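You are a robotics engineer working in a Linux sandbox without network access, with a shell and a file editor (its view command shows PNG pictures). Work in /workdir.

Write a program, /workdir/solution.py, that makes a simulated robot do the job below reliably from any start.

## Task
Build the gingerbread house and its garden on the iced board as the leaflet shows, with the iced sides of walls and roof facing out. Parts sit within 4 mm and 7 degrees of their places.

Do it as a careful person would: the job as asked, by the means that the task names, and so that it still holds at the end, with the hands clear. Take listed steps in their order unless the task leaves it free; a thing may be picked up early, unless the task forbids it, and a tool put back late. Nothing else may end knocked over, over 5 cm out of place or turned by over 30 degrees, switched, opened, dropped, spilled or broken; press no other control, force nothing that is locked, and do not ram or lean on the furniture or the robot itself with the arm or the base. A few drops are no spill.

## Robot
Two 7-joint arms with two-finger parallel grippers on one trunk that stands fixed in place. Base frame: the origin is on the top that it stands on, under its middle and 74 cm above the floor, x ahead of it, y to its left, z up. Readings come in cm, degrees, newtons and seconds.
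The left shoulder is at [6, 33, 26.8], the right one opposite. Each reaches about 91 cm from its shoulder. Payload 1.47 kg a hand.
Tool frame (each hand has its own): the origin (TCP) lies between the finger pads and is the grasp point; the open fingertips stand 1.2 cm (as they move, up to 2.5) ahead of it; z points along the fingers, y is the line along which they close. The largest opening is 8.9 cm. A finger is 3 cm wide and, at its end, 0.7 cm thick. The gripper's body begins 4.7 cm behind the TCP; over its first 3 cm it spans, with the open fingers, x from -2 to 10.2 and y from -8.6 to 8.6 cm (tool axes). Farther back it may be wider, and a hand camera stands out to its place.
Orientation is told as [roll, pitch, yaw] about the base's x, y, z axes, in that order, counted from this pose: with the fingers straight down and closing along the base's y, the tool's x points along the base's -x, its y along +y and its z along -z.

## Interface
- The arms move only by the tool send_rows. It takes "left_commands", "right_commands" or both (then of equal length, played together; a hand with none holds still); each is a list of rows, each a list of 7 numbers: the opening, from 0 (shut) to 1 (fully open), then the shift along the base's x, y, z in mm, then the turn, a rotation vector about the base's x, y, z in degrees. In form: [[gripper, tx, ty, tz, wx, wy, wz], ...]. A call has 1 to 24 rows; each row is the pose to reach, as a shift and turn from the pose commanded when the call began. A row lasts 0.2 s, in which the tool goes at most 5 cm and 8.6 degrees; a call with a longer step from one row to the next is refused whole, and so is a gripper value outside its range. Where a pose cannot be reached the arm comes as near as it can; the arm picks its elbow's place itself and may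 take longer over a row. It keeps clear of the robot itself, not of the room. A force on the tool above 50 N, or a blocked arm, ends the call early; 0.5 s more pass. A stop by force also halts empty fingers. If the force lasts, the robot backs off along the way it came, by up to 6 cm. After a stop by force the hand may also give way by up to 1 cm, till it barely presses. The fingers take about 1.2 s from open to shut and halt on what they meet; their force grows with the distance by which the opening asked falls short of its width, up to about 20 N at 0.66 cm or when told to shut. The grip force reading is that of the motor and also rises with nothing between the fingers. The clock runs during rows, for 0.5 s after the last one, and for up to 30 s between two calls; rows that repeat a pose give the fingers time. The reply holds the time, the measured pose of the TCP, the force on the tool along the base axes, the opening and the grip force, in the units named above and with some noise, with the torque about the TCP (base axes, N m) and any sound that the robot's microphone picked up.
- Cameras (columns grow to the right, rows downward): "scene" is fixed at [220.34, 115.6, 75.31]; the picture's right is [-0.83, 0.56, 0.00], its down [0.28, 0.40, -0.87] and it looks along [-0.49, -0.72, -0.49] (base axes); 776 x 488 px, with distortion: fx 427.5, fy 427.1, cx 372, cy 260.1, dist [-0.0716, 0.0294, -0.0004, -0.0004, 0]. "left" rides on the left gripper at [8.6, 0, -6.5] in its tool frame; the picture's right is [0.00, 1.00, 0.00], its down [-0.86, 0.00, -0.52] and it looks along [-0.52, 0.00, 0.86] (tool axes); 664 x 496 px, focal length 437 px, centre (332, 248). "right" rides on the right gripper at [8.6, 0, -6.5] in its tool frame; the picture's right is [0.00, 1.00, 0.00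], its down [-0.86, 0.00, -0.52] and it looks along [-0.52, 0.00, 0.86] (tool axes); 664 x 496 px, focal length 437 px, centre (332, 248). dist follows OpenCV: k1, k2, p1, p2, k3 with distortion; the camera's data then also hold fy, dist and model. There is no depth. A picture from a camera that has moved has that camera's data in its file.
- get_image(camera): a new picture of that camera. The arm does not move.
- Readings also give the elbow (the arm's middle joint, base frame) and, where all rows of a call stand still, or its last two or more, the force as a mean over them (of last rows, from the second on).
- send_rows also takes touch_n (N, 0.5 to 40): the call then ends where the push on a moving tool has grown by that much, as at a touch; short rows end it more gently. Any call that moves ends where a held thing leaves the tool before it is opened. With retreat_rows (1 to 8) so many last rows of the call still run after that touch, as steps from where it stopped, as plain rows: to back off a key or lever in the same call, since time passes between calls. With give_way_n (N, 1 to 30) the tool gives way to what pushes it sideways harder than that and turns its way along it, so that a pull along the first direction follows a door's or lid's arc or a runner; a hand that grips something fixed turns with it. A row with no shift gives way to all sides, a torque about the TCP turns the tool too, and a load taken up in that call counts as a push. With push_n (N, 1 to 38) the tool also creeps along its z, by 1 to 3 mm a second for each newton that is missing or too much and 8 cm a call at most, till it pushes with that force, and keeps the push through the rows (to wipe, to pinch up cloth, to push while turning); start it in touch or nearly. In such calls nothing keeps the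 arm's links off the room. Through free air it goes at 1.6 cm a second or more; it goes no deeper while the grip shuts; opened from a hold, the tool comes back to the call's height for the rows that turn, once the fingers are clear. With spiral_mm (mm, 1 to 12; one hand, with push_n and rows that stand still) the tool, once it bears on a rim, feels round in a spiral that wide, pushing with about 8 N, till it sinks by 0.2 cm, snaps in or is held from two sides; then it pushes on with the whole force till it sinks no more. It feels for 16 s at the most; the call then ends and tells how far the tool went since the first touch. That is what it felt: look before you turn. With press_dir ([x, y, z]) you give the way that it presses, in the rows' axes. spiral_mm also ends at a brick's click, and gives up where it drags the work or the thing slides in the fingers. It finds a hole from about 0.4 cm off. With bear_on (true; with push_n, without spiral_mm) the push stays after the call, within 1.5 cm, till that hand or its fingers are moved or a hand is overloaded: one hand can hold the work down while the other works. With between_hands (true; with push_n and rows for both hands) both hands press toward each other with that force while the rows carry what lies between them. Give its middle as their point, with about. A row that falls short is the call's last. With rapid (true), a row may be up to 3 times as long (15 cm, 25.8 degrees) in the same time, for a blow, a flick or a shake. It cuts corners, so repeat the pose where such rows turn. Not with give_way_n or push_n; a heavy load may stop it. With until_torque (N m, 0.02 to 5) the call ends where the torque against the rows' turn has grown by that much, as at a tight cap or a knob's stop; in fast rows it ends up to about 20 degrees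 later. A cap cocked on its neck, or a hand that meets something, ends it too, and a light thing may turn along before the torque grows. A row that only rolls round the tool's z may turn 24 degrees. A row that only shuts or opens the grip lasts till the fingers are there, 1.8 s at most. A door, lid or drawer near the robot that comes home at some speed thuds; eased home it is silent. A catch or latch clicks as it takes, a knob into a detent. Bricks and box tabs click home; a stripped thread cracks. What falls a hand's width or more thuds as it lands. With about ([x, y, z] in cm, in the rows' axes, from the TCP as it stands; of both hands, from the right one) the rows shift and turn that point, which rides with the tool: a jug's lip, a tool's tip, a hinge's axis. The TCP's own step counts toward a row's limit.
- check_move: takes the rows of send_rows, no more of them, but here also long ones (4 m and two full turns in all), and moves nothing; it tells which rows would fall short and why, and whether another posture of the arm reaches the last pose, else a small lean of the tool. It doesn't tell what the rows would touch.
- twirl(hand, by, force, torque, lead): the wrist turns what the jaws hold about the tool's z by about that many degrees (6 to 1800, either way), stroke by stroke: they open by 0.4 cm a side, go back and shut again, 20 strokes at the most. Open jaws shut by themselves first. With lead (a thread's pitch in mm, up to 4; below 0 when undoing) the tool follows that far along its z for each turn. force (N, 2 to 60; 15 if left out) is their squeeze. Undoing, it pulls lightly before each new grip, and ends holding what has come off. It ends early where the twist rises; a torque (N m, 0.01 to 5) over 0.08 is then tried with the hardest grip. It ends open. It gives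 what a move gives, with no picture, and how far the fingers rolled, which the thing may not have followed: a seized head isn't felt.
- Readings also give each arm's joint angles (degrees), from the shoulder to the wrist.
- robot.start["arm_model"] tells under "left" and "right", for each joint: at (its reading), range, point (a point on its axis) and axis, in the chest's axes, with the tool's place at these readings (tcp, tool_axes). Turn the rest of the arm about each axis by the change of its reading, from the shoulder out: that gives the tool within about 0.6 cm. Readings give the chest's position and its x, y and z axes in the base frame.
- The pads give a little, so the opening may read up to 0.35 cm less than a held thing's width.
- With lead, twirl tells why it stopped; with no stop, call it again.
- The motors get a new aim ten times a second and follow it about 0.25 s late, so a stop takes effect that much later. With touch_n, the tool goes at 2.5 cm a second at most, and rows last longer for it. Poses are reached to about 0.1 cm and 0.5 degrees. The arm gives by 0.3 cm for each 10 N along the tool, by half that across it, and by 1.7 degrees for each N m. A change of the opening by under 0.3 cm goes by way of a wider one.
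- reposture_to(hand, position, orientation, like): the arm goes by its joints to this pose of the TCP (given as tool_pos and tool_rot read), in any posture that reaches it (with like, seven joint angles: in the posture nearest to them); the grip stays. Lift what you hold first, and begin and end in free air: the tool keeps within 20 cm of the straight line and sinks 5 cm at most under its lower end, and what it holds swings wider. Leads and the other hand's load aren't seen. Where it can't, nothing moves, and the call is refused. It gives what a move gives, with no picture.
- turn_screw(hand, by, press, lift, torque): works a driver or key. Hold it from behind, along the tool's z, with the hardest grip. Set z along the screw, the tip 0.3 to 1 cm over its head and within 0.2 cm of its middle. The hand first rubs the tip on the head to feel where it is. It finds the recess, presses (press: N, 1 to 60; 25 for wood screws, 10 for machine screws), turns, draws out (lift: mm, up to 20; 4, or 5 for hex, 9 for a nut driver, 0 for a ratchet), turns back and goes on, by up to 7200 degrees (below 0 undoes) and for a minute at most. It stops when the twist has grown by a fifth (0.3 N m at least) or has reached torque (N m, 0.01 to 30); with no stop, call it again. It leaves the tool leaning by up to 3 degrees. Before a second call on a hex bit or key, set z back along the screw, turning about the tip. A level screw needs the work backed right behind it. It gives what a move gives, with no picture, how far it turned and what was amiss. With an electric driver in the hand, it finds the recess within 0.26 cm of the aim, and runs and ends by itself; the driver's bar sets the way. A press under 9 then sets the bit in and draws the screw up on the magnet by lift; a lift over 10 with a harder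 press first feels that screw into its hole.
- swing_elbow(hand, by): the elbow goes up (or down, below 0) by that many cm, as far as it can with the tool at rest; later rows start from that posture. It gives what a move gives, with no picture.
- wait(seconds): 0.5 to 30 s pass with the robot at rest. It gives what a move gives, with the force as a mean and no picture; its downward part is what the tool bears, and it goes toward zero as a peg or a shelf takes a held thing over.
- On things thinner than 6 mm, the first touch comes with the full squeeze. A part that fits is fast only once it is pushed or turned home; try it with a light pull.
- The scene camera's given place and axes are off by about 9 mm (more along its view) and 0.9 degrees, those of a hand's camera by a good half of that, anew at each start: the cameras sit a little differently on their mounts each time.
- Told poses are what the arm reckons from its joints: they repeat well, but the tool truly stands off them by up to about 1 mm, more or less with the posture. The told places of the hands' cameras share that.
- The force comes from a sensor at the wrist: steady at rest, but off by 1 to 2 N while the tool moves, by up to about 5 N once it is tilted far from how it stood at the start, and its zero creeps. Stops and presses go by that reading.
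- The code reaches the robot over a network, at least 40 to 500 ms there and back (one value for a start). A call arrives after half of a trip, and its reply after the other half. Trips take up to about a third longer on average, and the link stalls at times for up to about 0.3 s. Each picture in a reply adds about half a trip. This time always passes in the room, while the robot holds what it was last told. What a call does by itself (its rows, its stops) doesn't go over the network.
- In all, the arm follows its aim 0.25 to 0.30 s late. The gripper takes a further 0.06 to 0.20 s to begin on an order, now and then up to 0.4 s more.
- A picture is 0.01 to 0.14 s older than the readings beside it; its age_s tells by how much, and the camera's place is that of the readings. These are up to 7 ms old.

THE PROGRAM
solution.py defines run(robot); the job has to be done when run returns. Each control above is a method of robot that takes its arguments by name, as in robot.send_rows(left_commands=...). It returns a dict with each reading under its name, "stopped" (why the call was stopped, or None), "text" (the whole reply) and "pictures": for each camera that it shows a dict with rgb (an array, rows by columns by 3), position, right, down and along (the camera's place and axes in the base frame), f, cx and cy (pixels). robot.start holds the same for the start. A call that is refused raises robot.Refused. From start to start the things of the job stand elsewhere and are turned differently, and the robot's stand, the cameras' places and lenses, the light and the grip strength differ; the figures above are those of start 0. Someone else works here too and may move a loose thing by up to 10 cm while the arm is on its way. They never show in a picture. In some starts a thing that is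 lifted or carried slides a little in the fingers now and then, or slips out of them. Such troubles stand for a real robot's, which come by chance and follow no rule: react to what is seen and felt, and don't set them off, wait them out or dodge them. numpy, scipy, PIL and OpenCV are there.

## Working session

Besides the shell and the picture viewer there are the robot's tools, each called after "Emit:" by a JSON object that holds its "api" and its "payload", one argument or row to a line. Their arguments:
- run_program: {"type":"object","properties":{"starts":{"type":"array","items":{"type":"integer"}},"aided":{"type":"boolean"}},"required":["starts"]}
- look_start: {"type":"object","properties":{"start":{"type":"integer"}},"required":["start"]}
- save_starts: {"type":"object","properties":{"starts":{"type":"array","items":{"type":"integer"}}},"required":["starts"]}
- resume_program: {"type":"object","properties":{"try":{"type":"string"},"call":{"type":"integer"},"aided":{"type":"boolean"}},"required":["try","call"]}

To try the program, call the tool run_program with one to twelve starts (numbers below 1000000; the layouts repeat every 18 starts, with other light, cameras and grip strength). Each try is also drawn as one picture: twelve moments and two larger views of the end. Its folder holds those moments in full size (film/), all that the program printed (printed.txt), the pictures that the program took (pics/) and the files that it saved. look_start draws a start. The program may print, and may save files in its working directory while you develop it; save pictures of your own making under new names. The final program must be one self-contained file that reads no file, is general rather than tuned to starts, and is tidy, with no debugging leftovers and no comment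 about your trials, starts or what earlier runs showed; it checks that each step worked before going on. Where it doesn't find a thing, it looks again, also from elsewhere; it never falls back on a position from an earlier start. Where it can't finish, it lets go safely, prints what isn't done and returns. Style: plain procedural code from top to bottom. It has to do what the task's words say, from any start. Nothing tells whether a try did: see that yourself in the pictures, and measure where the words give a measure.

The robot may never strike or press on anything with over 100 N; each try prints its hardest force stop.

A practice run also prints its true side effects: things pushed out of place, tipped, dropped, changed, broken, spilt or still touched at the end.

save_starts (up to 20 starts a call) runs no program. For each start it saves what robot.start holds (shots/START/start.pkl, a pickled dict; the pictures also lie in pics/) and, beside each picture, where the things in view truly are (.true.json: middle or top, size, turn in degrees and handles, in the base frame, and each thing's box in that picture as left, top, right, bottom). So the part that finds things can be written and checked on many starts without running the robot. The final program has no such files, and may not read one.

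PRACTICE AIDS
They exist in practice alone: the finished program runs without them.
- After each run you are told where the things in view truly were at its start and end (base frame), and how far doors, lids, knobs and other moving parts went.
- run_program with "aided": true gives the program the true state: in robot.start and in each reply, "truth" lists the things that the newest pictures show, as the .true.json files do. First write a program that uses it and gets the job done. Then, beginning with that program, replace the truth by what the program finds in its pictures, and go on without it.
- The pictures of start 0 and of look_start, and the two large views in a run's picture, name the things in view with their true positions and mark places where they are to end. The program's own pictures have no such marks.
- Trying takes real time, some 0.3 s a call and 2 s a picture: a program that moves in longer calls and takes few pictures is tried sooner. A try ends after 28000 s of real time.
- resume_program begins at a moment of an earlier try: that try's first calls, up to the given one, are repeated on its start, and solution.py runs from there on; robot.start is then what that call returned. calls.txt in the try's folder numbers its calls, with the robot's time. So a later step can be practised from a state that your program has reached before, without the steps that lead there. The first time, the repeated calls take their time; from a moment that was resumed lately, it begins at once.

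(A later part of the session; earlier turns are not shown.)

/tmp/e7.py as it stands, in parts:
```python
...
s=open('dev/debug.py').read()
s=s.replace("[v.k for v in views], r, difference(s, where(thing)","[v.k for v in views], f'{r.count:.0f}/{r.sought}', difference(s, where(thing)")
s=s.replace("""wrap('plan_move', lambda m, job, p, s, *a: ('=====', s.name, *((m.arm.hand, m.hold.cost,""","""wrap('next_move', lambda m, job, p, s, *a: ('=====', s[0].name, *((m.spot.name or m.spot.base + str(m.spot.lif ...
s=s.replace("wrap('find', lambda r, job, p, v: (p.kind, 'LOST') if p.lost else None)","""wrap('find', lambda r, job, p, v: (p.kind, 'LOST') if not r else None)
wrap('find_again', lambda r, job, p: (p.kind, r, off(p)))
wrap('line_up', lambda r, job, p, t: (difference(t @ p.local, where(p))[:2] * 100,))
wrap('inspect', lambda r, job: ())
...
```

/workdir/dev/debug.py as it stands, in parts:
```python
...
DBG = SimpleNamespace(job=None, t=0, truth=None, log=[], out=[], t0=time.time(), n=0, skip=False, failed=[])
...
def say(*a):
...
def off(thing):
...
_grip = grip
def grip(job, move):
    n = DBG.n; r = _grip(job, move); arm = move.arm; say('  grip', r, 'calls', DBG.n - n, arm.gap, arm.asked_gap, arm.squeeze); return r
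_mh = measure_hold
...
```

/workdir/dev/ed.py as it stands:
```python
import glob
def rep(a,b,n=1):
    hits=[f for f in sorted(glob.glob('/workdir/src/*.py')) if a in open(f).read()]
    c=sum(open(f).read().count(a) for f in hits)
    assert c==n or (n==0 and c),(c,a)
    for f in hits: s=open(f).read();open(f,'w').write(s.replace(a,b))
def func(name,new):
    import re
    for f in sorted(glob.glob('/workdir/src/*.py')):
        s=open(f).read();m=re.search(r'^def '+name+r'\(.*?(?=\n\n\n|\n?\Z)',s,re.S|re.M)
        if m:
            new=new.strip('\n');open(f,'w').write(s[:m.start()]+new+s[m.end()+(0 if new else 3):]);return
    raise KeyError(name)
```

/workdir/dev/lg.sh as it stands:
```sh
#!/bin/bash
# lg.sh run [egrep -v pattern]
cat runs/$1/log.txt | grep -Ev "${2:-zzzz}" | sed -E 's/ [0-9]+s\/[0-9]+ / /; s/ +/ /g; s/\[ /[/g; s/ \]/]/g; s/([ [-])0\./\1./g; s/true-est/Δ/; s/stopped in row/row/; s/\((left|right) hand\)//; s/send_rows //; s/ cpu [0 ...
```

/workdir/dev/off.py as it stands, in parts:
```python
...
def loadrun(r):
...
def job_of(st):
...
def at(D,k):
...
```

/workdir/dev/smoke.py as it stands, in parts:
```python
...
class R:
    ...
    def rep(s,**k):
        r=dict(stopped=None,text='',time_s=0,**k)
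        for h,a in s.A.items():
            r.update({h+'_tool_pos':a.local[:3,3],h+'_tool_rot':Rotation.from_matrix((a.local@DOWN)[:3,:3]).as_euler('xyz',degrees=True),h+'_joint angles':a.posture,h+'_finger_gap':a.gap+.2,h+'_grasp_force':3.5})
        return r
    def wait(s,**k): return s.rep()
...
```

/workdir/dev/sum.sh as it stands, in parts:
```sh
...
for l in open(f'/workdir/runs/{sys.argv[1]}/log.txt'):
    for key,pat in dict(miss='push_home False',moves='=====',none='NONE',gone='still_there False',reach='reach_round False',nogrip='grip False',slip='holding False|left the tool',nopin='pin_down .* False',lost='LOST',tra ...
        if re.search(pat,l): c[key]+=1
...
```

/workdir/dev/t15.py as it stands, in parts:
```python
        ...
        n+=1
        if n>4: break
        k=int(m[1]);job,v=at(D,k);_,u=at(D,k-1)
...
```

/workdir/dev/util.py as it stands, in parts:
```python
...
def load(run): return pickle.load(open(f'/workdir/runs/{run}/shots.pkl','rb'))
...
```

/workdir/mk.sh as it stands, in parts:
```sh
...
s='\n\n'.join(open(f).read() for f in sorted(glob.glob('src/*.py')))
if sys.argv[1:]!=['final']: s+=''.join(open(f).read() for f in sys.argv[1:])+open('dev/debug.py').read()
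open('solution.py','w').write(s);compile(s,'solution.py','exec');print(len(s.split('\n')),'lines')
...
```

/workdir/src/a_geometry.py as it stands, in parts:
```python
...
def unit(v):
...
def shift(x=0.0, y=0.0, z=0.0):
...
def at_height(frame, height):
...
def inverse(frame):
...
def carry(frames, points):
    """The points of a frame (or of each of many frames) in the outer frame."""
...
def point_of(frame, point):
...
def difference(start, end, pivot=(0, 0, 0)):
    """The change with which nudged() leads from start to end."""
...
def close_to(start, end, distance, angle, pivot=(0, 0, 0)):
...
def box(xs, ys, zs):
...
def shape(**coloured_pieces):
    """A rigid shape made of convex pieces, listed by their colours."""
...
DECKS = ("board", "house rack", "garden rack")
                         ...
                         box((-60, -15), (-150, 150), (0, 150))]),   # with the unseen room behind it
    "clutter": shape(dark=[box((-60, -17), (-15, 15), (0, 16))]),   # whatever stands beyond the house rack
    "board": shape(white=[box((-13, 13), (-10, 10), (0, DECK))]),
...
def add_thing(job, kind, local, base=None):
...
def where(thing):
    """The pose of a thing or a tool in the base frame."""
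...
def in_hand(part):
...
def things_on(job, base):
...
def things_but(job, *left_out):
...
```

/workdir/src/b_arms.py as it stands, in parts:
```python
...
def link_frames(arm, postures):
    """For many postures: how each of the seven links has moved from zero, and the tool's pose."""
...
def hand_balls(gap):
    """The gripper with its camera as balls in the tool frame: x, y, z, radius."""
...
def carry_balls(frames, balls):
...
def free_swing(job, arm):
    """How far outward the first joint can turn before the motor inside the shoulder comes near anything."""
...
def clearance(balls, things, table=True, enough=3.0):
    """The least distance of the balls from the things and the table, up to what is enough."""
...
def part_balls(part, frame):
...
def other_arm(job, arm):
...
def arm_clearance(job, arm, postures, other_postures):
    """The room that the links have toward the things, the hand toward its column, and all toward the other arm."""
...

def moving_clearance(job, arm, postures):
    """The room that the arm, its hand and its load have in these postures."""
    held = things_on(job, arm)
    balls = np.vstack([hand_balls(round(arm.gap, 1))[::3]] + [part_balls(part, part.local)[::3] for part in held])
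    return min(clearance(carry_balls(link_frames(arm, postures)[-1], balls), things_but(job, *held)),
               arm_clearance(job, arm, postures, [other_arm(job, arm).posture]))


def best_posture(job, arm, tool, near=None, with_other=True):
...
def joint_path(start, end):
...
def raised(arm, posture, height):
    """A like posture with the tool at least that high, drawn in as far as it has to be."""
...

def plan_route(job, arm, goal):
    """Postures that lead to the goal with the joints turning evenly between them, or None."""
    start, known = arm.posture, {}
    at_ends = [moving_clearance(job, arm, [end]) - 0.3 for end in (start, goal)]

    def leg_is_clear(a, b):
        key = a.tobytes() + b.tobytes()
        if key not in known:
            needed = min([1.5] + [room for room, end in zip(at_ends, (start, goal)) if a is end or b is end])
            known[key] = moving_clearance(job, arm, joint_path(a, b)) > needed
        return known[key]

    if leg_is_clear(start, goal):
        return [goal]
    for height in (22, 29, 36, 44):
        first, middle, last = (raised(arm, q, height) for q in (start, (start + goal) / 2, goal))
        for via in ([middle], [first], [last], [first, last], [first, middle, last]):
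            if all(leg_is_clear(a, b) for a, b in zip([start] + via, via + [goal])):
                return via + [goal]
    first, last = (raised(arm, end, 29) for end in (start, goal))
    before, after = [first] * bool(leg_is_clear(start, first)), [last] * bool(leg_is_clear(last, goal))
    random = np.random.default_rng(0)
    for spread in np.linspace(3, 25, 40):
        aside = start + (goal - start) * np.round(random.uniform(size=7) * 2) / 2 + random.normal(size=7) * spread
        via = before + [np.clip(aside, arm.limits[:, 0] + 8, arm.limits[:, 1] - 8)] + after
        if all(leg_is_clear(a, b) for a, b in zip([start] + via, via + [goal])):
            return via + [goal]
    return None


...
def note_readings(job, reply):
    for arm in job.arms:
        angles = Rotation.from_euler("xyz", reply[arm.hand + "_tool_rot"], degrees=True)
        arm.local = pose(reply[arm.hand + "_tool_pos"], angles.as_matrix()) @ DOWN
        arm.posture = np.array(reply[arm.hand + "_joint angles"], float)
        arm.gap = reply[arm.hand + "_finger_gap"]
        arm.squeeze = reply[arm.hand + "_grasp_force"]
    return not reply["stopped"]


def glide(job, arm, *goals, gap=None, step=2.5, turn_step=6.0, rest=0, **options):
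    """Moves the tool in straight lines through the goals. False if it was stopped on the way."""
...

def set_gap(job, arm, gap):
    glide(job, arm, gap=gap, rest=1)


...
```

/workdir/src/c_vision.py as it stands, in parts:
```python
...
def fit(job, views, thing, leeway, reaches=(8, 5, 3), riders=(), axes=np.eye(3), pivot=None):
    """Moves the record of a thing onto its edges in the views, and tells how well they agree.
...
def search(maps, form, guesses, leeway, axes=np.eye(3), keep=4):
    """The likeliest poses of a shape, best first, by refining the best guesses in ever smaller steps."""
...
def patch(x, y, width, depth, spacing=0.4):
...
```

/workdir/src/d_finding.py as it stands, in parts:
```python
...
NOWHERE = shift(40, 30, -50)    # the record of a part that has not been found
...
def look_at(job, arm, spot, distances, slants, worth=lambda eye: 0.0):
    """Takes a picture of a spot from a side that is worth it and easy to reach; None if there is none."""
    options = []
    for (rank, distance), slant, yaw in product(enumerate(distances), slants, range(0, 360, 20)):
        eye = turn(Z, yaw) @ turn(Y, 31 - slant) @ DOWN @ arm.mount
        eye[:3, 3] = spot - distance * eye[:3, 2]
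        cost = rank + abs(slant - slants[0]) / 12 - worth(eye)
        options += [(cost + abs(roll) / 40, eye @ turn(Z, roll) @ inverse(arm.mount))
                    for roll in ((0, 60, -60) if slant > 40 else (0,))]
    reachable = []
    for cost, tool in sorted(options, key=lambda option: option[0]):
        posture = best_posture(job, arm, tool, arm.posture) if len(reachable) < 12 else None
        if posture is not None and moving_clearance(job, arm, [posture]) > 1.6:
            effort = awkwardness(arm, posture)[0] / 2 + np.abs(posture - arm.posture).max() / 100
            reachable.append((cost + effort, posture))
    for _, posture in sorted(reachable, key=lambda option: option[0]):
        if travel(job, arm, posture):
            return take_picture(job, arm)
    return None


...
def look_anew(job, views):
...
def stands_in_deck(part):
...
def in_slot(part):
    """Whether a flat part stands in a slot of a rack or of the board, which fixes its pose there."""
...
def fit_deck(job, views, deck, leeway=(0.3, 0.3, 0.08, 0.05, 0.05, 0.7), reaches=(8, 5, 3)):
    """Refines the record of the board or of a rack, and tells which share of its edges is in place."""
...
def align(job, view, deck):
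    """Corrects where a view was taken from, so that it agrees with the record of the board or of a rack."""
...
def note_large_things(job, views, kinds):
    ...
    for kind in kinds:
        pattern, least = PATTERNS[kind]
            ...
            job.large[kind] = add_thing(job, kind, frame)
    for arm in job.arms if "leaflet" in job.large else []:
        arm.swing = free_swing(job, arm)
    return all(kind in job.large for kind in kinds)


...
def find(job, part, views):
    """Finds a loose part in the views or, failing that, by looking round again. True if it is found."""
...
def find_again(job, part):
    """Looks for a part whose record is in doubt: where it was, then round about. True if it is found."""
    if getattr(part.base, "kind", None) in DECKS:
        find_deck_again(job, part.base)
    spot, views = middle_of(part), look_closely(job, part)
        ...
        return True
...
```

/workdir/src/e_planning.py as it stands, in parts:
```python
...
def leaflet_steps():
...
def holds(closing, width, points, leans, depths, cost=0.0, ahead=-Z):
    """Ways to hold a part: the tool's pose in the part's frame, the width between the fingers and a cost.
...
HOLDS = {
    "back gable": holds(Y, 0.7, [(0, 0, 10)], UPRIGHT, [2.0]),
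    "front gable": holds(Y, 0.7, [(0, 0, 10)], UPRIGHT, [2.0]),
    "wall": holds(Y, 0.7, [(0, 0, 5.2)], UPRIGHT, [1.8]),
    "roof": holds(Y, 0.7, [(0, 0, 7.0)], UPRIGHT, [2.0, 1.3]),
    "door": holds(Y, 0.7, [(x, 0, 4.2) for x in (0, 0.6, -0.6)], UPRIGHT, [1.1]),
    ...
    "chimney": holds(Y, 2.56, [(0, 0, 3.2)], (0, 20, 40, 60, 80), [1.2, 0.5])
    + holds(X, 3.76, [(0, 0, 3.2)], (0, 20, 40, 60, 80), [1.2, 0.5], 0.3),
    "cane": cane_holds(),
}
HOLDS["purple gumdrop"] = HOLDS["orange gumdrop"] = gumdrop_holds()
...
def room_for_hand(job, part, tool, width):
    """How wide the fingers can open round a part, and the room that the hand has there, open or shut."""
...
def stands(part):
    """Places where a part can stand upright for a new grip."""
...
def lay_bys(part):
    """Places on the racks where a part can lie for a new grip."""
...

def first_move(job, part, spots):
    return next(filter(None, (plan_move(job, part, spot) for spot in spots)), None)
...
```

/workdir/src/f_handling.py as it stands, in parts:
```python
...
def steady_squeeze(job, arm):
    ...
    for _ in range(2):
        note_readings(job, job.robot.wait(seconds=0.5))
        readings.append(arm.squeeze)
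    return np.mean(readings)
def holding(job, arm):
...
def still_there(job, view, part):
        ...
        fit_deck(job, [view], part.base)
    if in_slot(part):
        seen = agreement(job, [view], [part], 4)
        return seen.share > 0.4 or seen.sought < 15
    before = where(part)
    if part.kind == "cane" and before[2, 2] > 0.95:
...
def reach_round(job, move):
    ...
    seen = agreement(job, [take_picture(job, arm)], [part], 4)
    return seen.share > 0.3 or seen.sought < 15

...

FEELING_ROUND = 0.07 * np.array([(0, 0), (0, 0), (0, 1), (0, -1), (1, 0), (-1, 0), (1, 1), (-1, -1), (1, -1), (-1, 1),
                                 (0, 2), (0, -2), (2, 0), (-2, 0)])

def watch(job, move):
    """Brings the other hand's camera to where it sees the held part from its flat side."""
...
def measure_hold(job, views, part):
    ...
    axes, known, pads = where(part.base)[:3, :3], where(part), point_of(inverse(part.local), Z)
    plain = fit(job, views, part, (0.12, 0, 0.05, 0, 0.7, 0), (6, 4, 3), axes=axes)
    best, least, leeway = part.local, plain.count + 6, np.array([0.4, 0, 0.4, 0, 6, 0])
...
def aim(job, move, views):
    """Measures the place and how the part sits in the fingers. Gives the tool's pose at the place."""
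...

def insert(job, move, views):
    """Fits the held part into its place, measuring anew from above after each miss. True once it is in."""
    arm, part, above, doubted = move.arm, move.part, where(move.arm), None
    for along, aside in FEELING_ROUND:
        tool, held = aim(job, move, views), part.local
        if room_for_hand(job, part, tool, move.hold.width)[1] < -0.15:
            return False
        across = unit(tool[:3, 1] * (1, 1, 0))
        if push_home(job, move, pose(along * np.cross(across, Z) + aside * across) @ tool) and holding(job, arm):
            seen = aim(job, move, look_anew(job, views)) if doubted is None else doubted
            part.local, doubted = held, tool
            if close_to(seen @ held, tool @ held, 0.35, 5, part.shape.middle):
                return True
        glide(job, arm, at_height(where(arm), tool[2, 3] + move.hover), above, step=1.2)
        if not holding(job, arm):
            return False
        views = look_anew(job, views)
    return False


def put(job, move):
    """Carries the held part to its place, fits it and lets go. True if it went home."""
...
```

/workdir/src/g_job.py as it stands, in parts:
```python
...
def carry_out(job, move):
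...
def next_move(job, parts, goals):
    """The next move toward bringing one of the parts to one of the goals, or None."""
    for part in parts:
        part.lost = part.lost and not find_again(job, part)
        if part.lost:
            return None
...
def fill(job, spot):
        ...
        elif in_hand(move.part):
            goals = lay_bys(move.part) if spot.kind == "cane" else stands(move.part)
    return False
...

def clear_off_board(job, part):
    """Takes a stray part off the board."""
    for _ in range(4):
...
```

```bash
cd /workdir && cat > dev/t20.py <<'P'
# collects insertions: first views and the tool pose that went home
exec(open('dev/off.py').read())
import re
out=[]
for f in sorted(sum([glob.glob(f'runs/{p}*/log.txt') for p in sys.argv[1:]],[])):
    r=f.split('/')[1];D=loadrun(r);cur=None
    for l in open(f):
        k=int(re.search(r' p(-?\d+)\]',l)[1]) if l.startswith('[') else 0
        m=re.search(r'===== (.*?) (left|right) w (\S+)',l)
        if m:
            kind=[x for x in ('rack1.2','board1.2','rack0','window','doorway','wall','door','roof','chimney','foot','tip','cane','gumdrop') if x in m[1]][0]
            cur=dict(run=r,kind=kind,hand=m[2],w=float(m[3]),n=0,views=[])
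        m=re.search(r'  hold \[([\d, ]+)\]',l)
        if m: cur['views'].append(eval('['+m[1]+']'))
        if 'push_home' in l: cur['n']+=1
        if 'push_home True' in l and 'home' not in cur: cur['home']=k+1
        if '] put ' in l and 'home' in cur and cur['kind'] not in('rack0','roof','chimney','tip') and cur['w']!=3.64:
            cur['log']={i:D['log'][i] for i in cur['views'][0]};cur['tool']=D['log'][cur['home']]['state']['arms'][cur['hand']=='right']['local'];out.append(cur)
pickle.dump(out,open('v/ins.pkl','wb'));print(len(out))
P
python3 dev/t20.py 024 026 028
cat > dev/t21.py <<'P'
exec(open('dev/off.py').read())
import collections
C=pickle.load(open('v/ins.pkl','rb'))
def mh(lee):
    def f(job,views,part): fit(job,views,part,lee,(6,4,3),axes=where(part.base)[:3,:3])
    return f
V=eval(sys.argv[1]);res=collections.defaultdict(list)
for c in C:
    if c['n']==1 and c['kind'] in('gumdrop','wall','window','doorway') and c['home']%2: continue
    ks=c['views'][0];views=[at(c,k)[1] for k in ks];eyes=[v.eye for v in views];row=[]
    for lee in V:
        job=job_of(c['log'][ks[0]]['state']);part=[t for t in job.things if in_hand(t)][0];base=job.large['garden rack' if c['kind']=='rack1.2' else 'board']
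        for v,e in zip(views,eyes): v.eye=e
        fit_deck(job,views[:1],base)
        for v in views[1:]: align(job,v,base)
        mh(lee)(job,views,part)
        spots=[s.poses[0][:3,3] for s in leaflet_steps()+stands(part) if s.kind==part.kind and job.large[s.base] is base]
        p=(c['tool']@part.local)[:3,3];e=min((point_of(where(base),s)-p for s in spots),key=np.linalg.norm)
        ac=unit(c['tool'][:3,1]*(1,1,0));row.append([e@np.cross(ac,Z),e@ac])
    res[c['kind']].append(row)
    if c['n']>3: print(c['run'][1:],c['kind'],c['n'],(np.array(row)*100).round().astype(int).tolist())
for k,v in res.items():
    v=np.array(v)*100;print(k,len(v),'rms',np.sqrt((v**2).mean(0)).round(1).tolist(),'mean',v.mean(0)[0].round(1))
P
time python3 dev/t21.py "[(.12,0,.05,0,.7,0),(.12,.04,.05,0,.7,0),(.12,.1,.05,.5,.7,0),(.06,.04,.05,0,.4,0)]"
```

```text
199
24_start10 foot 4 [[9, 10], [5, 1], [5, 0], [5, 1]]
24_start10 rack1.2 4 [[-3, 12], [-4, 3], [-3, 2], [-2, 3]]
24_start11 rack1.2 6 [[0, 4], [-1, 3], [-2, 2], [-2, 3]]
24_start14 wall 4 [[-5, 7], [-4, 1], [-4, 5], [-4, 1]]
24_start14 rack1.2 6 [[1, 7], [-2, 1], [-2, 0], [-2, 0]]
24_start14 cane 5 [[-4, 4], [-3, 2], [-2, 3], [0, 2]]
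24_start15 wall 5 [[-7, -2], [-7, 2], [-7, 6], [-7, 2]]
24_start15 doorway 6 [[17, 2], [13, -5], [16, 3], [13, -5]]
24_start15 door 14 [[1, 6], [-2, 15], [-2, 15], [-2, 15]]
24_start15 door 4 [[0, 1], [-3, 9], [-3, 10], [-3, 9]]
24_start15 foot 4 [[-10, 8], [-8, 12], [-9, 10], [-7, 12]]
24_start2 foot 5 [[-1, 4], [2, 1], [2, 1], [2, 1]]
24_start7 cane 5 [[-5, -2], [-6, -6], [-6, -8], [-7, -6]]
28_start17 door 10 [[-1, -3], [-3, 2], [-3, 3], [-2, 2]]
28_start17 rack1.2 4 [[-1, 7], [-1, 3], [-1, 3], [0, 3]]
28_start17 gumdrop 5 [[-14, 2], [-13, 4], [-13, 4], [-11, 4]]
28_start3 door 8 [[-2, 1], [-2, 0], [-2, 0], [-3, 0]]
window 12 rms [[4.5, 5.1], [5.2, 8.3], [6.2, 16.7], [5.3, 8.3]] mean [ 1.7 -1.1]
wall 15 rms [[3.3, 3.6], [3.3, 4.0], [3.3, 4.8], [3.1, 4.0]] mean [-0.7  0.6]
door 14 rms [[2.1, 3.0], [2.6, 6.0], [2.7, 6.4], [2.7, 6.0]] mean [0.4 0.8]
foot 28 rms [[4.1, 3.7], [3.4, 5.6], [3.4, 5.4], [3.4, 5.6]] mean [1.1 0.6]
rack1.2 23 rms [[3.7, 5.6], [3.7, 4.5], [3.8, 4.5], [3.8, 4.5]] mean [0.5 2.5]
cane 21 rms [[4.4, 3.3], [4.5, 3.4], [4.5, 3.6], [4.5, 3.5]] mean [-0.1 -0.8]
gumdrop 56 rms [[3.4, 4.0], [3.5, 3.7], [3.6, 4.1], [3.4, 3.7]] mean [ 0.2 -0.6]
doorway 3 rms [[10.0, 2.9], [7.8, 4.8], [10.1, 3.1], [7.9, 4.8]] mean [6.1 2.5]
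real	1m51.224s
user	1m51.168s
sys	0m0.176s
```

```bash
cd /workdir && dev/lg.sh 028_start17 "line_up|settle|fit_deck" | awk '/FILL right roof/{f=1;next} f{print} /FILL chimney/{exit}' | head -40;  dev/lg.sh 028_start17 "line_up|settle|fit_deck" | awk '/FILL left candy/{f=1;next} f{print} /FILL right candy/{exit}' | head -16; grep "travel FAILED" runs/028_start{17,0}/log.txt | cut -c1-190
```

```text
[368 p89] next_move ===== chimney garden rack0.0 left w 2.56 2.00 2.00 3.42 gap 3.96 3.96 hover 1.00
[372 p90] fit still_there chimney [90] 79/99 [.07 -.03 -. . -. -.24] Δ [-.05 -.11 .01] y-11 t88
[376 p91] agree reach_round chimney [91] 23/88
[376 p91] reach_round False Δ [-.05 -.11 .01] y-11 t88
[378 p91] take False .00 Δ [-.05 -.11 .01] y-11 t88
[382 p93] pin_down chimney True [61.77 22.53 1.89] [-1. . .] Δ [.03 -.13 .01] y-11 t88
[382 p93] find_again chimney True Δ [.03 -.13 .01] y-11 t88
[382 p93] next_move ===== chimney garden rack0.0 left w 2.56 2.00 2.00 3.37 gap 3.96 3.96 hover 1.00
[385 p94] fit still_there chimney [94] 83/99 [.07 -.04 -. . -. .37] Δ [-.05 -.09 .01] y-11 t88
[389 p95] agree reach_round chimney [95] 22/88
[389 p95] reach_round False Δ [-.05 -.09 .01] y-11 t88
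[391 p95] take False .10 Δ [-.05 -.09 .01] y-11 t88
[395 p97] pin_down chimney True [61.76 22.53 1.89] [-1. . .] Δ [.04 -.13 .01] y-11 t88
[395 p97] find_again chimney True Δ [.04 -.13 .01] y-11 t88
[395 p97] next_move ===== chimney garden rack0.0 left w 2.56 2.50 2.50 3.87 gap 3.96 3.96 hover 1.00
[398 p98] fit still_there chimney [98] 79/98 [.07 -.01 -. . -. .45] Δ [-.03 -.12 .01] y-11 t88
[402 p99] agree reach_round chimney [99] 59/105
[405 p99] grip True calls 3 2.60 2.38 4.60
[406 p99] take True 5.20 Δ [-.05 -.03 -.02] y-7 t88
[411 p101] hold [101 100] 38/56 27/35 [-.03 -.08 -1.29] Δ [-.02 -.06 -.09] y-90 t2
[415 p101] stop left [46.01 37.67 5.46] [.4 -.1 -.3] 2.60 5.00 row 4 
[415 p101] push_home True [-.04 -.01 .16]
[417 p103] hold [102 103] 38/56 39/52 [-.06 -.06 -.65] Δ [-.02 -.1 -.06] y-90 t2
[423 p105] put True Δ [-.06 -.05 .1] y-90 t0
[423 p105] next_move ===== chimney chimney left w 2.56 .00 .00 .99 gap 3.96 3.96 hover 2.20
[427 p106] fit still_there chimney [106] 0/85 [-. . -. -. . -.] Δ [1.6 -6.08 .06] y-96 t0
[427 p106] still_there False Δ [1.6 -6.08 .06] y-96 t0
[427 p106] reach_round False Δ [1.6 -6.08 .06] y-96 t0
[429 p106] take False .10 Δ [1.6 -6.08 .06] y-96 t0
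[437 p110] pin_down chimney False [46.34 36.88 4.84] [.24 -.23 .94] Δ [1.26 -7.38 -.94] y-96 t0
[459 p120] pin_down chimney True [47.61 29.66 3.86] [. . 1.] Δ [-.01 -.16 .04] y-96 t0
[459 p120] find_again chimney True Δ [-.01 -.16 .04] y-96 t0
[459 p120] next_move ===== chimney chimney left w 2.56 .00 .00 .81 gap 3.96 3.96 hover 2.20
[462 p121] fit still_there chimney [121] 81/85 [.02 -.01 -. -. -. .46] Δ [-.03 -.15 .04] y-96 t0
[466 p122] agree reach_round chimney [122] 77/92
[469 p122] grip True calls 3 2.56 2.38 4.50
[470 p122] take True 4.80 Δ [-. -.17 .02] y-96 t0
[474 p124] hold [124 123] 31/52 30/38 [.14 -.11 .07] Δ [-.06 -.05 -.15] y-6 t1
[479 p124] stop left [48.31 -3.12 16.09] [.2 .1 .5] 2.56 4.10 row 16 
[479 p124] push_home True [.03 .03 .09]
[749 p182] next_move ===== right candy cane garden rack1.2 left w .96 .70 1.75 3.00 gap 2.36 2.36 hover 2.20
[754 p183] fit still_there cane [183] 109/121 [-.03 -.04 -. -. -. .04] Δ [-.07 -.08 -.01] y-22 t90
[758 p184] agree reach_round cane [184] 112/119
[761 p184] grip True calls 3 .96 .51 17.90
[762 p184] stop left [61.45 13.23 8.91] [.2 -.4 .6] .44 .00 row 6 : the held thing left the tool 
[762 p184] take True .00 Δ [1.51 1.39 -6.08] y-14 t90
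[762 p184] holding False .44 .00
[762 p184] put False Δ [1.51 1.39 .02] y-14 t90
[766 p186] pin_down cane True [63.86 14.25 .5] [-. 1. .] Δ [-.06 -.25 .] y-14 t90
[766 p186] find_again cane True Δ [-.06 -.25 .] y-14 t90
[766 p186] next_move ===== right candy cane right candy cane left w .96 .20 .20 2.04 gap 2.36 2.36 hover 2.20
[769 p187] fit still_there cane [187] 106/116 [.01 -.07 -. . -. -.22] Δ [-.07 -.18 .] y-14 t90
[773 p188] agree reach_round cane [188] 97/117
[776 p188] grip True calls 3 .96 .51 10.60
[777 p188] take True 11.60 Δ [-.11 -.2 -.03] y-14 t90
[783 p190] hold [190 189] 49/87 56/76 [.07 -.14 -.35] Δ [-.05 -.15 .05] y-5 t0
runs/028_start17/log.txt:[197 345s/489 p51] travel FAILED right [ 28.5 -47.8 -37.6 117.5 -27.7 102.2  84.8] [ 71.2  -48.93   0.48 152.09 -34.28  68.75 -98.  ]
runs/028_start17/log.txt:[197 345s/490 p51] travel FAILED right [ 28.5 -47.8 -37.6 117.5 -27.7 102.2  84.8] [  71.44  -46.37    4.06  131.84  -20.14   87.83 -106.  ]
runs/028_start17/log.txt:[197 345s/491 p51] travel FAILED right [ 28.5 -47.8 -37.6 117.5 -27.7 102.2  84.8] [ 70.29 -47.83   8.89 162.18 -54.53  51.62  -8.  ]
runs/028_start17/log.txt:[197 345s/491 p51] travel FAILED right [ 28.5 -47.8 -37.6 117.5 -27.7 102.2  84.8] [ 81.59 -50.92   9.83 144.57 -26.46  85.12 -90.  ]
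runs/028_start17/log.txt:[197 345s/492 p51] travel FAILED right [ 28.5 -47.8 -37.6 117.5 -27.7 102.2  84.8] [  62.23  -78.17   -8.97  165.05  -31.67   67.3  -136.  ]
runs/028_start17/log.txt:[669 1122s/1598 p160] travel FAILED right [ 28.5 -48.  -37.8 117.5 -27.6 102.2  84.8] [  69.27   -7.84   -2.7   140.97  -17.18   13.59 -158.  ]
runs/028_start0/log.txt:[73 138s/188 p24] travel FAILED right [-23.7 -32.4  -9.9 119.5  -5.1  92.5  57.7] [ 57.81  38.56   2.19 104.28 -35.41 -18.52 -78.  ]
runs/028_start0/log.txt:[402 641s/943 p85] travel FAILED right [-28.  -32.   -7.  119.5  -3.8  92.3  56. ] [  66.13  -39.33    6.92  136.42  -15.45   68.28 -124.  ]
runs/028_start0/log.txt:[402 641s/944 p85] travel FAILED right [-28.  -32.   -7.  119.5  -3.8  92.3  56. ] [ 68.92 -49.61  10.96 154.72 -29.42  41.36 -38.  ]
runs/028_start0/log.txt:[687 1067s/1503 p129] travel FAILED right [ 40.2  -8.9  19.2 132.   31.4  27.6 135.7] [-23.17 -32.43 -10.15 119.55  -5.43  92.45  58.  ]
runs/028_start0/log.txt:[758 1197s/1684 p147] travel FAILED right [ 41.   -8.9  18.4 132.1  31.4  27.2 135.4] [-23.17 -32.43 -10.15 119.55  -5.43  92.45  58.  ]
```

```bash
cd /workdir && python3 - <<'P'
exec(open('dev/ed.py').read())
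# grip with centring
rep('''        arm.squeeze = reply[arm.hand + "_grasp_force"]
''','''        arm.squeeze = reply[arm.hand + "_grasp_force"]
        arm.force = np.array(reply[arm.hand + "_wrist_force"], float)
''')
func('line_up','''
def line_up(job, arm, tool, point, ways):
    """Makes a point of the tool frame meet its goal exactly along these ways; the arm moves in steps, so it retries."""
    for tolerance in np.linspace(0.015, 0.04, 8) * len(ways):
        glide(job, arm, tool, step=0.3, touch_n=3)
        if np.linalg.norm(ways @ difference(where(arm), tool, point)[:3]) < tolerance:
            return
''')
func('grip','''
def closings(kind, width):
    """For each go at gripping: how far the opening asked falls short of the part, and what squeeze is enough."""
    feelers = [(-0.16, np.inf), (-0.08, np.inf)]
    if kind == "cane":
        return [(0.45, 3.0)] * 2
    if width < 0.65:
        return feelers + list(zip(np.linspace(0.01, 0.025, 36), np.linspace(1.9, 0.3, 36).clip(1.1)))
    if width < 1.3:
        return feelers + list(zip(np.linspace(0.06, 0.09, 10), np.linspace(2.2, 1.3, 10)))
    return [(0.18, 2.5), (0.22, 2.5), (0.26, 1.5)]


def grip(job, move):
    """Closes the fingers just enough to hold a part. True if they hold it.

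    Where one finger meets a thin part well before the other, the gripper may give its full squeeze,
    which breaks a cookie. So it closes in several goes, and gives way to each push from the side.
    """
    arm, part, hold = move.arm, move.part, move.hold
    tool, centred = where(part) @ hold.tool, not in_slot(part)
    most = np.inf if part.kind == "cane" else 10
    for k, (short_by, enough) in enumerate(closings(part.kind, hold.width)):
        if not centred:
            line_up(job, arm, tool, point_of(inverse(hold.tool), 1.5 * Z), [tool[:3, 1]])
        untouched = arm.force
        set_gap(job, arm, hold.width - short_by)
        push = (arm.force - untouched) @ tool[:3, 1]
        centred = abs(push) < 0.9 or not in_slot(part)
        if not centred:
            tool = tool @ shift(y=0.05 * np.sign(push))
        elif enough - 0.6 < arm.squeeze < most and enough < steady_squeeze(job, arm) < most:
            return abs(arm.gap - hold.width) < 0.3
        set_gap(job, arm, max(move.gap - 0.07 * (k % 5), hold.width + 0.5))
    return False
''')
rep('''    if in_slot(part):
        line_up(job, arm, tool, inverse(hold.tool)[:3, 3])
        return True
''','''    if stands_in_deck(part):
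        return True
''')
rep("return seen.share > 0.3 or seen.sought < 15","return seen.share > 0.18 or seen.sought < 15")
# feeling
import re
s=open('src/f_handling.py').read()
a=s.index('FEELING_ROUND = ');b=s.index('def watch')
s=s[:a].rstrip('\n')+'\n\n'+s[b:]
open('src/f_handling.py','w').write(s)
func('push_home','''
def next_try(tool, held, missed):
    """Where the place most likely is, given the measured pose of the tool and those at which the part met the rim."""
    offsets = patch(0, 0, 0.6, 0.6, 0.0205)
    chance = (1 + (offsets ** 2).sum(1) / 0.1 ** 2) ** -2.5
    for miss in missed:
        chance *= 1 - 0.7 * np.exp(-((offsets - difference(tool, miss, held[:3, 3])[:2]) ** 2).sum(1) / 0.055 ** 2)
    return shift(*offsets[np.argmax(chance)]) @ tool


def push_home(job, move, tool):
    """Lowers the part into its place until it bears. True if the hand got down, False if it met the rim."""
    arm, lift = move.arm, move.spot.lift
    glide(job, arm, shift(z=move.hover) @ tool)
    if not glide(job, arm, shift(z=lift + 0.5) @ tool, step=0.4, touch_n=3):
        return False
    line_up(job, arm, shift(z=lift + 0.25) @ tool, move.part.local[:3, 3], [X, Y])
    for force in (1.2, 2.0, 3.0):
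        glide(job, arm, at_height(where(arm), tool[2, 3] - 0.15), step=0.1, touch_n=force)
        if not 0.2 < where(arm)[2, 3] - tool[2, 3] < lift - 0.35:
            break
    return where(arm)[2, 3] - tool[2, 3] < 0.3
''')
func('insert','''
def insert(job, move, views):
    """Fits the held part into its place, measuring anew from above after each miss. True once it is in."""
    arm, part, above, doubted, missed = move.arm, move.part, where(move.arm), None, []
    for _ in range(22):
        tool, held = aim(job, move, views), part.local
        if room_for_hand(job, part, tool, move.hold.width)[1] < -0.15:
            return False
        if not push_home(job, move, next_try(tool, held, missed)):
            missed.append(where(arm))
        elif holding(job, arm):
            seen = aim(job, move, look_anew(job, views)) if doubted is None else doubted
            part.local, doubted = held, tool
            if close_to(seen @ held, tool @ held, 0.35, 5, part.shape.middle):
                return True
        glide(job, arm, at_height(where(arm), tool[2, 3] + move.hover), above, step=1.2)
        if not holding(job, arm):
            return False
        views = look_anew(job, views)
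    return False
''')
rep("plain = fit(job, views, part, (0.12, 0, 0.05, 0, 0.7, 0), (6, 4, 3), axes=axes)",
    'plain = fit(job, views, part, (0.12, 0.04 * (part.kind == "cane"), 0.05, 0, 0.7, 0), (6, 4, 3), axes=axes)')
# room behind the leaflet
rep('''    "clutter": shape(dark''','''    "room": shape(dark=[box((-150, 150), (46, 100), (0, 150))]),     # the unseen room behind the leaflet
    "clutter": shape(dark''')
rep('''    for arm in job.arms if "leaflet" in job.large else []:
        arm.swing = free_swing(job, arm)
''','''            if kind == "leaflet":
                add_thing(job, "room", np.eye(4), job.large[kind])
    for arm in job.arms if "leaflet" in job.large else []:
        arm.swing = free_swing(job, arm)
''')
# routes
func('moving_clearance','''
def moving_clearance(job, arm, postures):
    """The room that the hand with its load has in these postures, and the room that the links have."""
    held = things_on(job, arm)
    balls = np.vstack([hand_balls(round(arm.gap, 1))[::3]] + [part_balls(part, part.local)[::3] for part in held])
    return np.array([clearance(carry_balls(link_frames(arm, postures)[-1], balls), things_but(job, *held)),
                     arm_clearance(job, arm, postures, [other_arm(job, arm).posture])])
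''')
rep("moving_clearance(job, arm, [posture]) > 1.6","moving_clearance(job, arm, [posture]).min() > 1.6")
func('plan_route','''
def join_up(arm, trees, leg_is_clear):
    """Grows two trees of routes by random steps until they meet. Gives the route from root to root, or None."""
    def nearest(tree, posture):
        return min(tree, key=lambda route: np.abs(route[-1] - posture)[:6].sum())

    random, start, goal = np.random.default_rng(0), trees[0][0][0], trees[1][0][0]
    for k in range(300):
        toward = start + (goal - start) * random.uniform(size=7) + random.normal(size=7) * min(5 + k / 4, 25)
        route = nearest(trees[k % 2], toward)
        step = np.clip(np.clip(toward, route[-1] - 30, route[-1] + 30), arm.limits[:, 0] + 8, arm.limits[:, 1] - 8)
        if leg_is_clear(route[-1], step):
            trees[k % 2].append(route + [step])
            there, back = (nearest(tree, step) for tree in trees)
            if leg_is_clear(there[-1], back[-1]):
                return there[1:] + back[::-1]
    return None


def plan_route(job, arm, goal):
    """Postures that lead to the goal with the joints turning evenly between them, or None."""
    start, known = arm.posture, {}
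    for_hand, for_links = np.transpose([moving_clearance(job, arm, [end]) - 0.3 for end in (start, goal)])

    def leg_is_clear(a, b):
        key = a.tobytes() + b.tobytes()
        if key not in known:
            at_ends = [room for room, end in zip(for_hand, (start, goal)) if a is end or b is end]
            known[key] = all(moving_clearance(job, arm, joint_path(a, b)) > (min([1.5, *at_ends]), min(1.5, *for_links)))
        return known[key]

    if leg_is_clear(start, goal):
        return [goal]
    trees = [[start]], [[goal]]
    for height in (22, 29, 36, 44):
        first, middle, last = (raised(arm, q, height) for q in (start, (start + goal) / 2, goal))
        for via in ([middle], [first], [last], [first, last], [first, middle, last]):
            if all(leg_is_clear(a, b) for a, b in zip([start] + via, via + [goal])):
                return via + [goal]
        trees[0].extend([[start, first]] * leg_is_clear(start, first))
        trees[1].extend([[goal, last]] * leg_is_clear(last, goal))
    return join_up(arm, trees, leg_is_clear)
''')
rep('''    + holds(X, 3.76, [(0, 0, 3.2)], (0, 20, 40, 60, 80), [1.2, 0.5], 0.3),
''','''    + holds(X, 3.76, [(0, 0, 3.2)], (0, 20, 40, 60, 80), [1.2, 0.5], 0.3)
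    + holds(X, 3.6, [(0, 0, 1.5)], (120, 135), [0.4, 0], 3),
''')
func('clear_off_board','''
def set_aside(job, part, in_the_way):
    """Takes a loose part to a rack, if it is in the way."""
    for _ in range(6):
        move = (in_hand(part) or in_the_way(part)) and next_move(job, [part], resting_places(part))
        if not move or carry_out(job, move):
            return


def on_board(job, part):
    return (np.abs(carry(inverse(where(job.board)) @ where(part), part.shape.corners)) < (12.5, 9.5, 15)).all(1).any()


def clear_round(job, part):
    """Sets aside the loose parts that lie close to this one."""
    for other in things_but(job, part):
        if other.kind in HOLDS and other.base is None and not in_hand(part):
            set_aside(job, other, lambda one: clearance(part_balls(part, where(part)), [one], table=False) < 2.5)
''')
rep("        clear_off_board(job, part)\n","        set_aside(job, part, lambda one: on_board(job, one))\n")
rep('''            goals = lay_bys(move.part) if spot.kind == "cane" else stands(move.part)''','''            goals = resting_places(move.part)''')
rep('''            for part in parts:
                part.lost = not any(map(in_hand, parts))
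''','''            for part in parts * (not any(map(in_hand, parts))):
                clear_round(job, part)
                part.lost = True
''')
rep('''def first_move(job''','''def resting_places(part):
    return lay_bys(part) if part.kind == "cane" else stands(part)


def first_move(job''')
s=open('dev/smoke.py').read().replace("h+'_grasp_force':3.5}","h+'_grasp_force':3.5,h+'_wrist_force':rnd.normal(size=3)*.4}");open('dev/smoke.py','w').write(s)
P
sed -n '/^def next_move/,/^def inspect/p' src/g_job.py
```

```text
def next_move(job, parts, goals):
    """The next move toward bringing one of the parts to one of the goals, or None."""
    for part in parts:
        part.lost = part.lost and not find_again(job, part)
        if part.lost:
            return None
    parts = [part for part in parts if in_hand(part)] or [part for part in parts if not in_slot(part)] or parts
    return next(filter(None, (plan(job, part, goals) for plan in (first_move, plan_way) for part in parts)), None)


def fill(job, spot):
    """Does one step of the leaflet. True once the part is seen to sit at its place."""
    parts = [part for part in job.things if part.kind == spot.kind and part.place is None]
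    goals, stuck = [spot], False
    for _ in range(16):
        move = next_move(job, parts, goals)
        if move is None and stuck:
            break
        goals, stuck = [spot], move is None
        if stuck:
            for part in parts * (not any(map(in_hand, parts))):
                clear_round(job, part)
                part.lost = True
        elif carry_out(job, move):
            if move.spot is spot and sits_right(job, move.part, spot, move.views):
                return True
        elif in_hand(move.part):
            goals = resting_places(move.part)
    return False


def filled(job, spot):
    return any(thing.place is spot for thing in job.things)


def set_aside(job, part, in_the_way):
    """Takes a loose part to a rack, if it is in the way."""
    for _ in range(6):
        move = (in_hand(part) or in_the_way(part)) and next_move(job, [part], resting_places(part))
        if not move or carry_out(job, move):
            return


def on_board(job, part):
    return (np.abs(carry(inverse(where(job.board)) @ where(part), part.shape.corners)) < (12.5, 9.5, 15)).all(1).any()


def clear_round(job, part):
    """Sets aside the loose parts that lie close to this one."""
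    for other in things_but(job, part):
        if other.kind in HOLDS and other.base is None and not in_hand(part):
            set_aside(job, other, lambda one: clearance(part_balls(part, where(part)), [one], table=False) < 2.5)


def inspect(job):
```

```bash
cd /workdir && python3 - <<'P'
exec(open('dev/ed.py').read())
rep("patch(0, 0, 0.6, 0.6, 0.0205)","np.array(list(product(np.linspace(-0.3, 0.3, 31), repeat=2)))")
rep('''def set_gap(job''','''def pause(job):
    note_readings(job, job.robot.wait(seconds=0.5))


def set_gap(job''')
rep('''        note_readings(job, job.robot.wait(seconds=0.5))
        readings''','''        pause(job)
        readings''')
rep('''[tool[:3, 1]])
''','''[tool[:3, 1]])
            pause(job)
''')
rep('''        if stuck:
            for part in parts * (not any(map(in_hand, parts))):
                clear_round(job, part)
                part.lost = True
''','''        if stuck:
            for part in [] if any(map(in_hand, parts)) else parts:
                clear_round(job, part)
                part.lost = True
''')
rep(" and other.base is None and not in_hand(part):"," and other.base is None:")
rep('''    if getattr(part.base, "kind", None) in DECKS:
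        find_deck_again''','''    if part.local is NOWHERE:
        return find(job, part, [])
    if getattr(part.base, "kind", None) in DECKS:
        find_deck_again''')
rep('''            known[key] = all(moving_clearance(job, arm, joint_path(a, b)) > (min([1.5, *at_ends]), min(1.5, *for_links)))
''','''            needed = min([1.5, *at_ends]), min(1.5, *for_links)
            known[key] = all(moving_clearance(job, arm, joint_path(a, b)) > needed)
''')
s=open('dev/debug.py').read()
s=s.replace('''    n = DBG.n; r = _grip(job, move); arm = move.arm; say('  grip', r, 'calls', DBG.n - n, arm.gap, arm.asked_gap, arm.squeeze); return r''',
'''    n = DBG.n; DBG.goes = []; r = _grip(job, move); arm = move.arm; say('  grip', r, 'calls', DBG.n - n, arm.gap, arm.asked_gap, arm.squeeze, '|', *DBG.goes); return r
_sg = set_gap
def set_gap(job, arm, gap):
    f, closing = arm.force, gap < arm.asked_gap; _sg(job, arm, gap); p = (arm.force - f) @ where(arm)[:3, 1]
    if closing and sys._getframe(1).f_code.co_name == 'grip': DBG.goes.append(f'{arm.squeeze:.0f}' + (f'({p:+.1f})' if abs(p) > .4 else '') + (' recentred' if abs(p) > .9 and gap < .9 and gap > .55 else '') + (' LATCH' if arm.squeeze > 9 and arm.gap < .9 else ''))''')
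open('dev/debug.py','w').write(s)
s=open('dev/sum.sh').read().replace("recentre='recentred',","recentre='recentred',LATCH='LATCH',");open('dev/sum.sh','w').write(s)
P
cat > /tmp/a.py <<'P'
import numpy as np
from itertools import product
O=np.array(list(product(np.linspace(-0.3, 0.3, 31), repeat=2)))
OLD=0.07 * np.array([(0, 0), (0, 0), (0, 1), (0, -1), (1, 0), (-1, 0), (1, 1), (-1, -1), (1, -1), (-1, 1),(0, 2), (0, -2), (2, 0), (-2, 0)])
r=np.random.default_rng(0)
def trial(pol,cap,N):
    true=r.normal(size=2)*(0.04 if r.random()<.8 else .09);ch=None;missed=[]
    for k in range(N):
        m=r.normal(size=2)*.02
        if pol is None: a=OLD[k%14]
        else:
            s,p,w,q=pol;ch=(1+(O**2).sum(1)/s**2)**-p
            for x in missed: ch=ch*(1-q*np.exp(-((O-(x-m))**2).sum(1)/w**2))
            a=O[np.argmax(ch)]
        got=a+m+r.normal(size=2)*.03
        if np.hypot(*(got+r.normal(size=2)*.012-true))<cap: return k+1
        missed.append(got)
    return 99
for pol in (None,(.1,2.5,.055,.7),(.1,2,.055,.8),(.1,2,.06,.9),(.12,2,.055,.85),(.1,1.5,.055,.9),(.1,2,.05,.95)):
    o=[]
    for cap in (.035,.05):
        n=np.array([trial(pol,cap,22) for _ in range(700)]);o+=[round(np.minimum(n,22).mean(),1),round((n>14).mean(),3),round((n>22).mean(),3)]
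    print(pol,[float(x) for x in o])
P
python3 /tmp/a.py
```

```text
None [10.5, 0.404, 0.216, 5.9, 0.154, 0.064]
(0.1, 2.5, 0.055, 0.7) [8.4, 0.229, 0.16, 5.1, 0.106, 0.06]
(0.1, 2, 0.055, 0.8) [9.3, 0.283, 0.209, 5.1, 0.089, 0.034]
(0.1, 2, 0.06, 0.9) [9.9, 0.326, 0.266, 5.3, 0.096, 0.057]
(0.12, 2, 0.055, 0.85) [10.0, 0.33, 0.261, 4.5, 0.059, 0.036]
(0.1, 1.5, 0.055, 0.9) [9.8, 0.313, 0.249, 5.0, 0.089, 0.049]
(0.1, 2, 0.05, 0.95) [8.9, 0.277, 0.199, 5.0, 0.083, 0.049]
```

```bash
cd /workdir && sed -i 's/if n>4: break/if n>9: break/' dev/t15.py && (timeout 560 python3 dev/t15.py 028_start6 028_start17 028_start0 > /tmp/o1 2>&1 & timeout 560 python3 dev/t15.py 028_start8 028_start3 024_start11 > /tmp/o2 2>&1; wait; cat /tmp/o1 /tmp/o2)
```

```text
t6 18 chimney F False 0.61 0.34 [-0.01  0.03  0.05] [-0.  0.  1.] 1
t6 27 chimney F True 0.78 0.39 [-0.01  0.01  0.05] [ 0. -0.  1.] 1
t6 35 chimney F False 0.69 0.32 [-0.02  0.05  0.05] [0. 0. 1.] 1
t6 37 chimney F False 0.20 0.26 [ 0.93 -3.81  3.21] [-0.03  0.25  0.97] 1
t6 39 cane T True 0.89 1.04 [-0.03  0.11 -0.02] [-0.  1.  0.] 2
t6 41 cane T True 0.91 0.68 [0.07 0.05 0.01] [0. 1. 0.] 2
t6 90 chimney F False 0.00 -0.36 [15.19 -2.26  1.85] [-0. -0.  1.] 1
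t6 93 chimney F False 0.03 0.23 [ 2.48 -2.8   0.7 ] [-0.25  0.27  0.93] 1
t6 102 chimney F False 0.86 0.29 [-0.05  0.04  0.05] [-0. -0.  1.] 1
17 18 chimney T True 0.73 0.62 [ 0.01 -0.13  0.01] [1. 0. 0.] 1
17 20 cane T True 0.91 0.93 [ 0.03 -0.02 -0.01] [-0.  1. -0.] 1
17 22 cane T True 0.92 0.98 [-0.1  -0.12 -0.01] [-0.  1.  0.] 2
17 93 chimney T True 0.72 0.64 [ 0.03 -0.13  0.01] [-1.  0.  0.] 1
17 97 chimney T True 0.71 0.64 [ 0.04 -0.13  0.01] [-1.  0.  0.] 1
17 110 chimney F False 0.01 -0.57 [ 1.44 -7.27 -0.71] [ 0.24 -0.22  0.95] 1
17 120 chimney T True 0.89 0.64 [-0.01 -0.16  0.04] [0. 0. 1.] 1
17 130 chimney F False 0.73 0.07 [2.1  0.26 0.37] [ 0.12 -0.17  0.98] 1
17 186 cane T True 0.87 0.92 [-0.06 -0.26  0.  ] [-0.  1.  0.] 1
t0 18 chimney T True 0.81 0.66 [0.05 0.05 0.02] [0.82 0.01 0.58] 1
t0 20 cane T True 0.91 1.02 [-0.09  0.11  0.02] [-0.  1. -0.] 2
t0 22 cane T True 0.94 1.03 [0.   0.07 0.01] [-0.  1.  0.] 1
t8 18 chimney T True 0.88 0.58 [ 0.07 -0.02  0.03] [0. 0. 1.] 1
t8 20 cane T True 0.92 0.96 [0.06 0.06 0.  ] [-0.  1. -0.] 2
t8 22 cane T True 0.91 0.84 [ 0.07  0.09 -0.01] [-0.  1.  0.] 2
t8 179 cane F True 0.78 0.43 [ 0.05  0.1  -0.03] [-0.09 -0.02  1.  ] 1
t8 189 cane F False 0.44 0.52 [  4.4  -13.05   5.22] [ 0.52 -0.61  0.6 ] 1
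t8 191 cane F False 0.32 -0.02 [ 0.45 -1.54  0.55] [ 0.  0. -1.] 1
t8 197 cane F False 0.94 0.27 [ 0.46 -3.25  2.45] [ 0.14  0.99 -0.04] 1
t8 207 cane F False 0.41 0.56 [  4.43 -13.32   5.18] [ 0.44 -0.73  0.52] 1
t8 209 cane F False 0.43 0.08 [ 0.8  -1.99  0.55] [ 0. -0. -1.] 1
t3 18 chimney T True 0.84 0.73 [ 0.01 -0.01 -0.01] [0. 1. 0.] 1
t3 20 cane T True 0.91 0.89 [ 0.03 -0.04  0.01] [-0.  1.  0.] 1
t3 22 cane T True 0.92 0.97 [-0.09 -0.07 -0.  ] [-0.  1.  0.] 1
t3 91 chimney T True 0.92 0.71 [0.01 0.04 0.01] [-0.  1.  0.] 2
11 18 chimney T True 0.88 0.54 [-0.02 -0.02  0.03] [0. 0. 1.] 2
11 20 cane T True 0.87 0.92 [ 0.   -0.06 -0.  ] [-0.  1. -0.] 2
11 22 cane T True 0.90 0.84 [-0.04 -0.1   0.01] [-0.  1.  0.] 2
11 83 chimney F False 0.53 0.10 [-2.07 -0.19 -0.49] [-0.12 -0.31  0.94] 1
```

```bash
cd /workdir && python3 - <<'P'
exec(open('dev/ed.py').read())
rep("/ 0.1 ** 2) ** -2.5","/ 0.11 ** 2) ** -2")
rep("chance *= 1 - 0.7 *","chance *= 1 - 0.8 *")
P
python3 dev/t12.py brown 028_start6:17,18,34,35,101,102 && cp v/m.png v/m1.png && python3 dev/t12.py white 028_start6:17,18,34,35,101,102 && python3 -c "
import cv2,numpy as np
cv2.imwrite('v/m.png',np.vstack([cv2.imread('v/m1.png'),cv2.imread('v/m.png')[240:]]))"; dev/lg.sh 028_start17 "line_up|fit_deck" | awk '/^\[479 /{f=1;next} f{print} /FILL chimney/{exit}'
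```

```text
[481 p126] hold [125 126] 2/17 1/18 [-.01 .01 -.03] Δ [. -.08 -.11] y-6 t1
[487 p128] put True Δ [. -.05 -.04] y-6 t0
[487 p128] fit seen_at chimney [127 128] 16/51 [.02 .01 -. -1.37 .1 .02] Δ [-.02 -.07 -.04] y-6 t0
[492 p130] fit seen_at chimney [129 130] 0/11 [-. . -. . -. -.] Δ [. -.05 -.04] y-6 t0
[492 p130] agree settle chimney [129 130] 12/13
[492 p130] fit settle chimney [129 130] 0/0 [-. . -. -. . -.] Δ [1.58 -.22 9.75] y-6 t0
[492 p130] agree settle chimney [129 130] 0/0
[492 p130] pin_down chimney False [46.82 -2.98 14.08] [-.07 .09 .99] Δ [1.58 -.22 -.48] y-6 t0
[492 p130] sits_right True Δ [. -.05 -.04] y-6 t0
[492 p130] FILL chimney True
```

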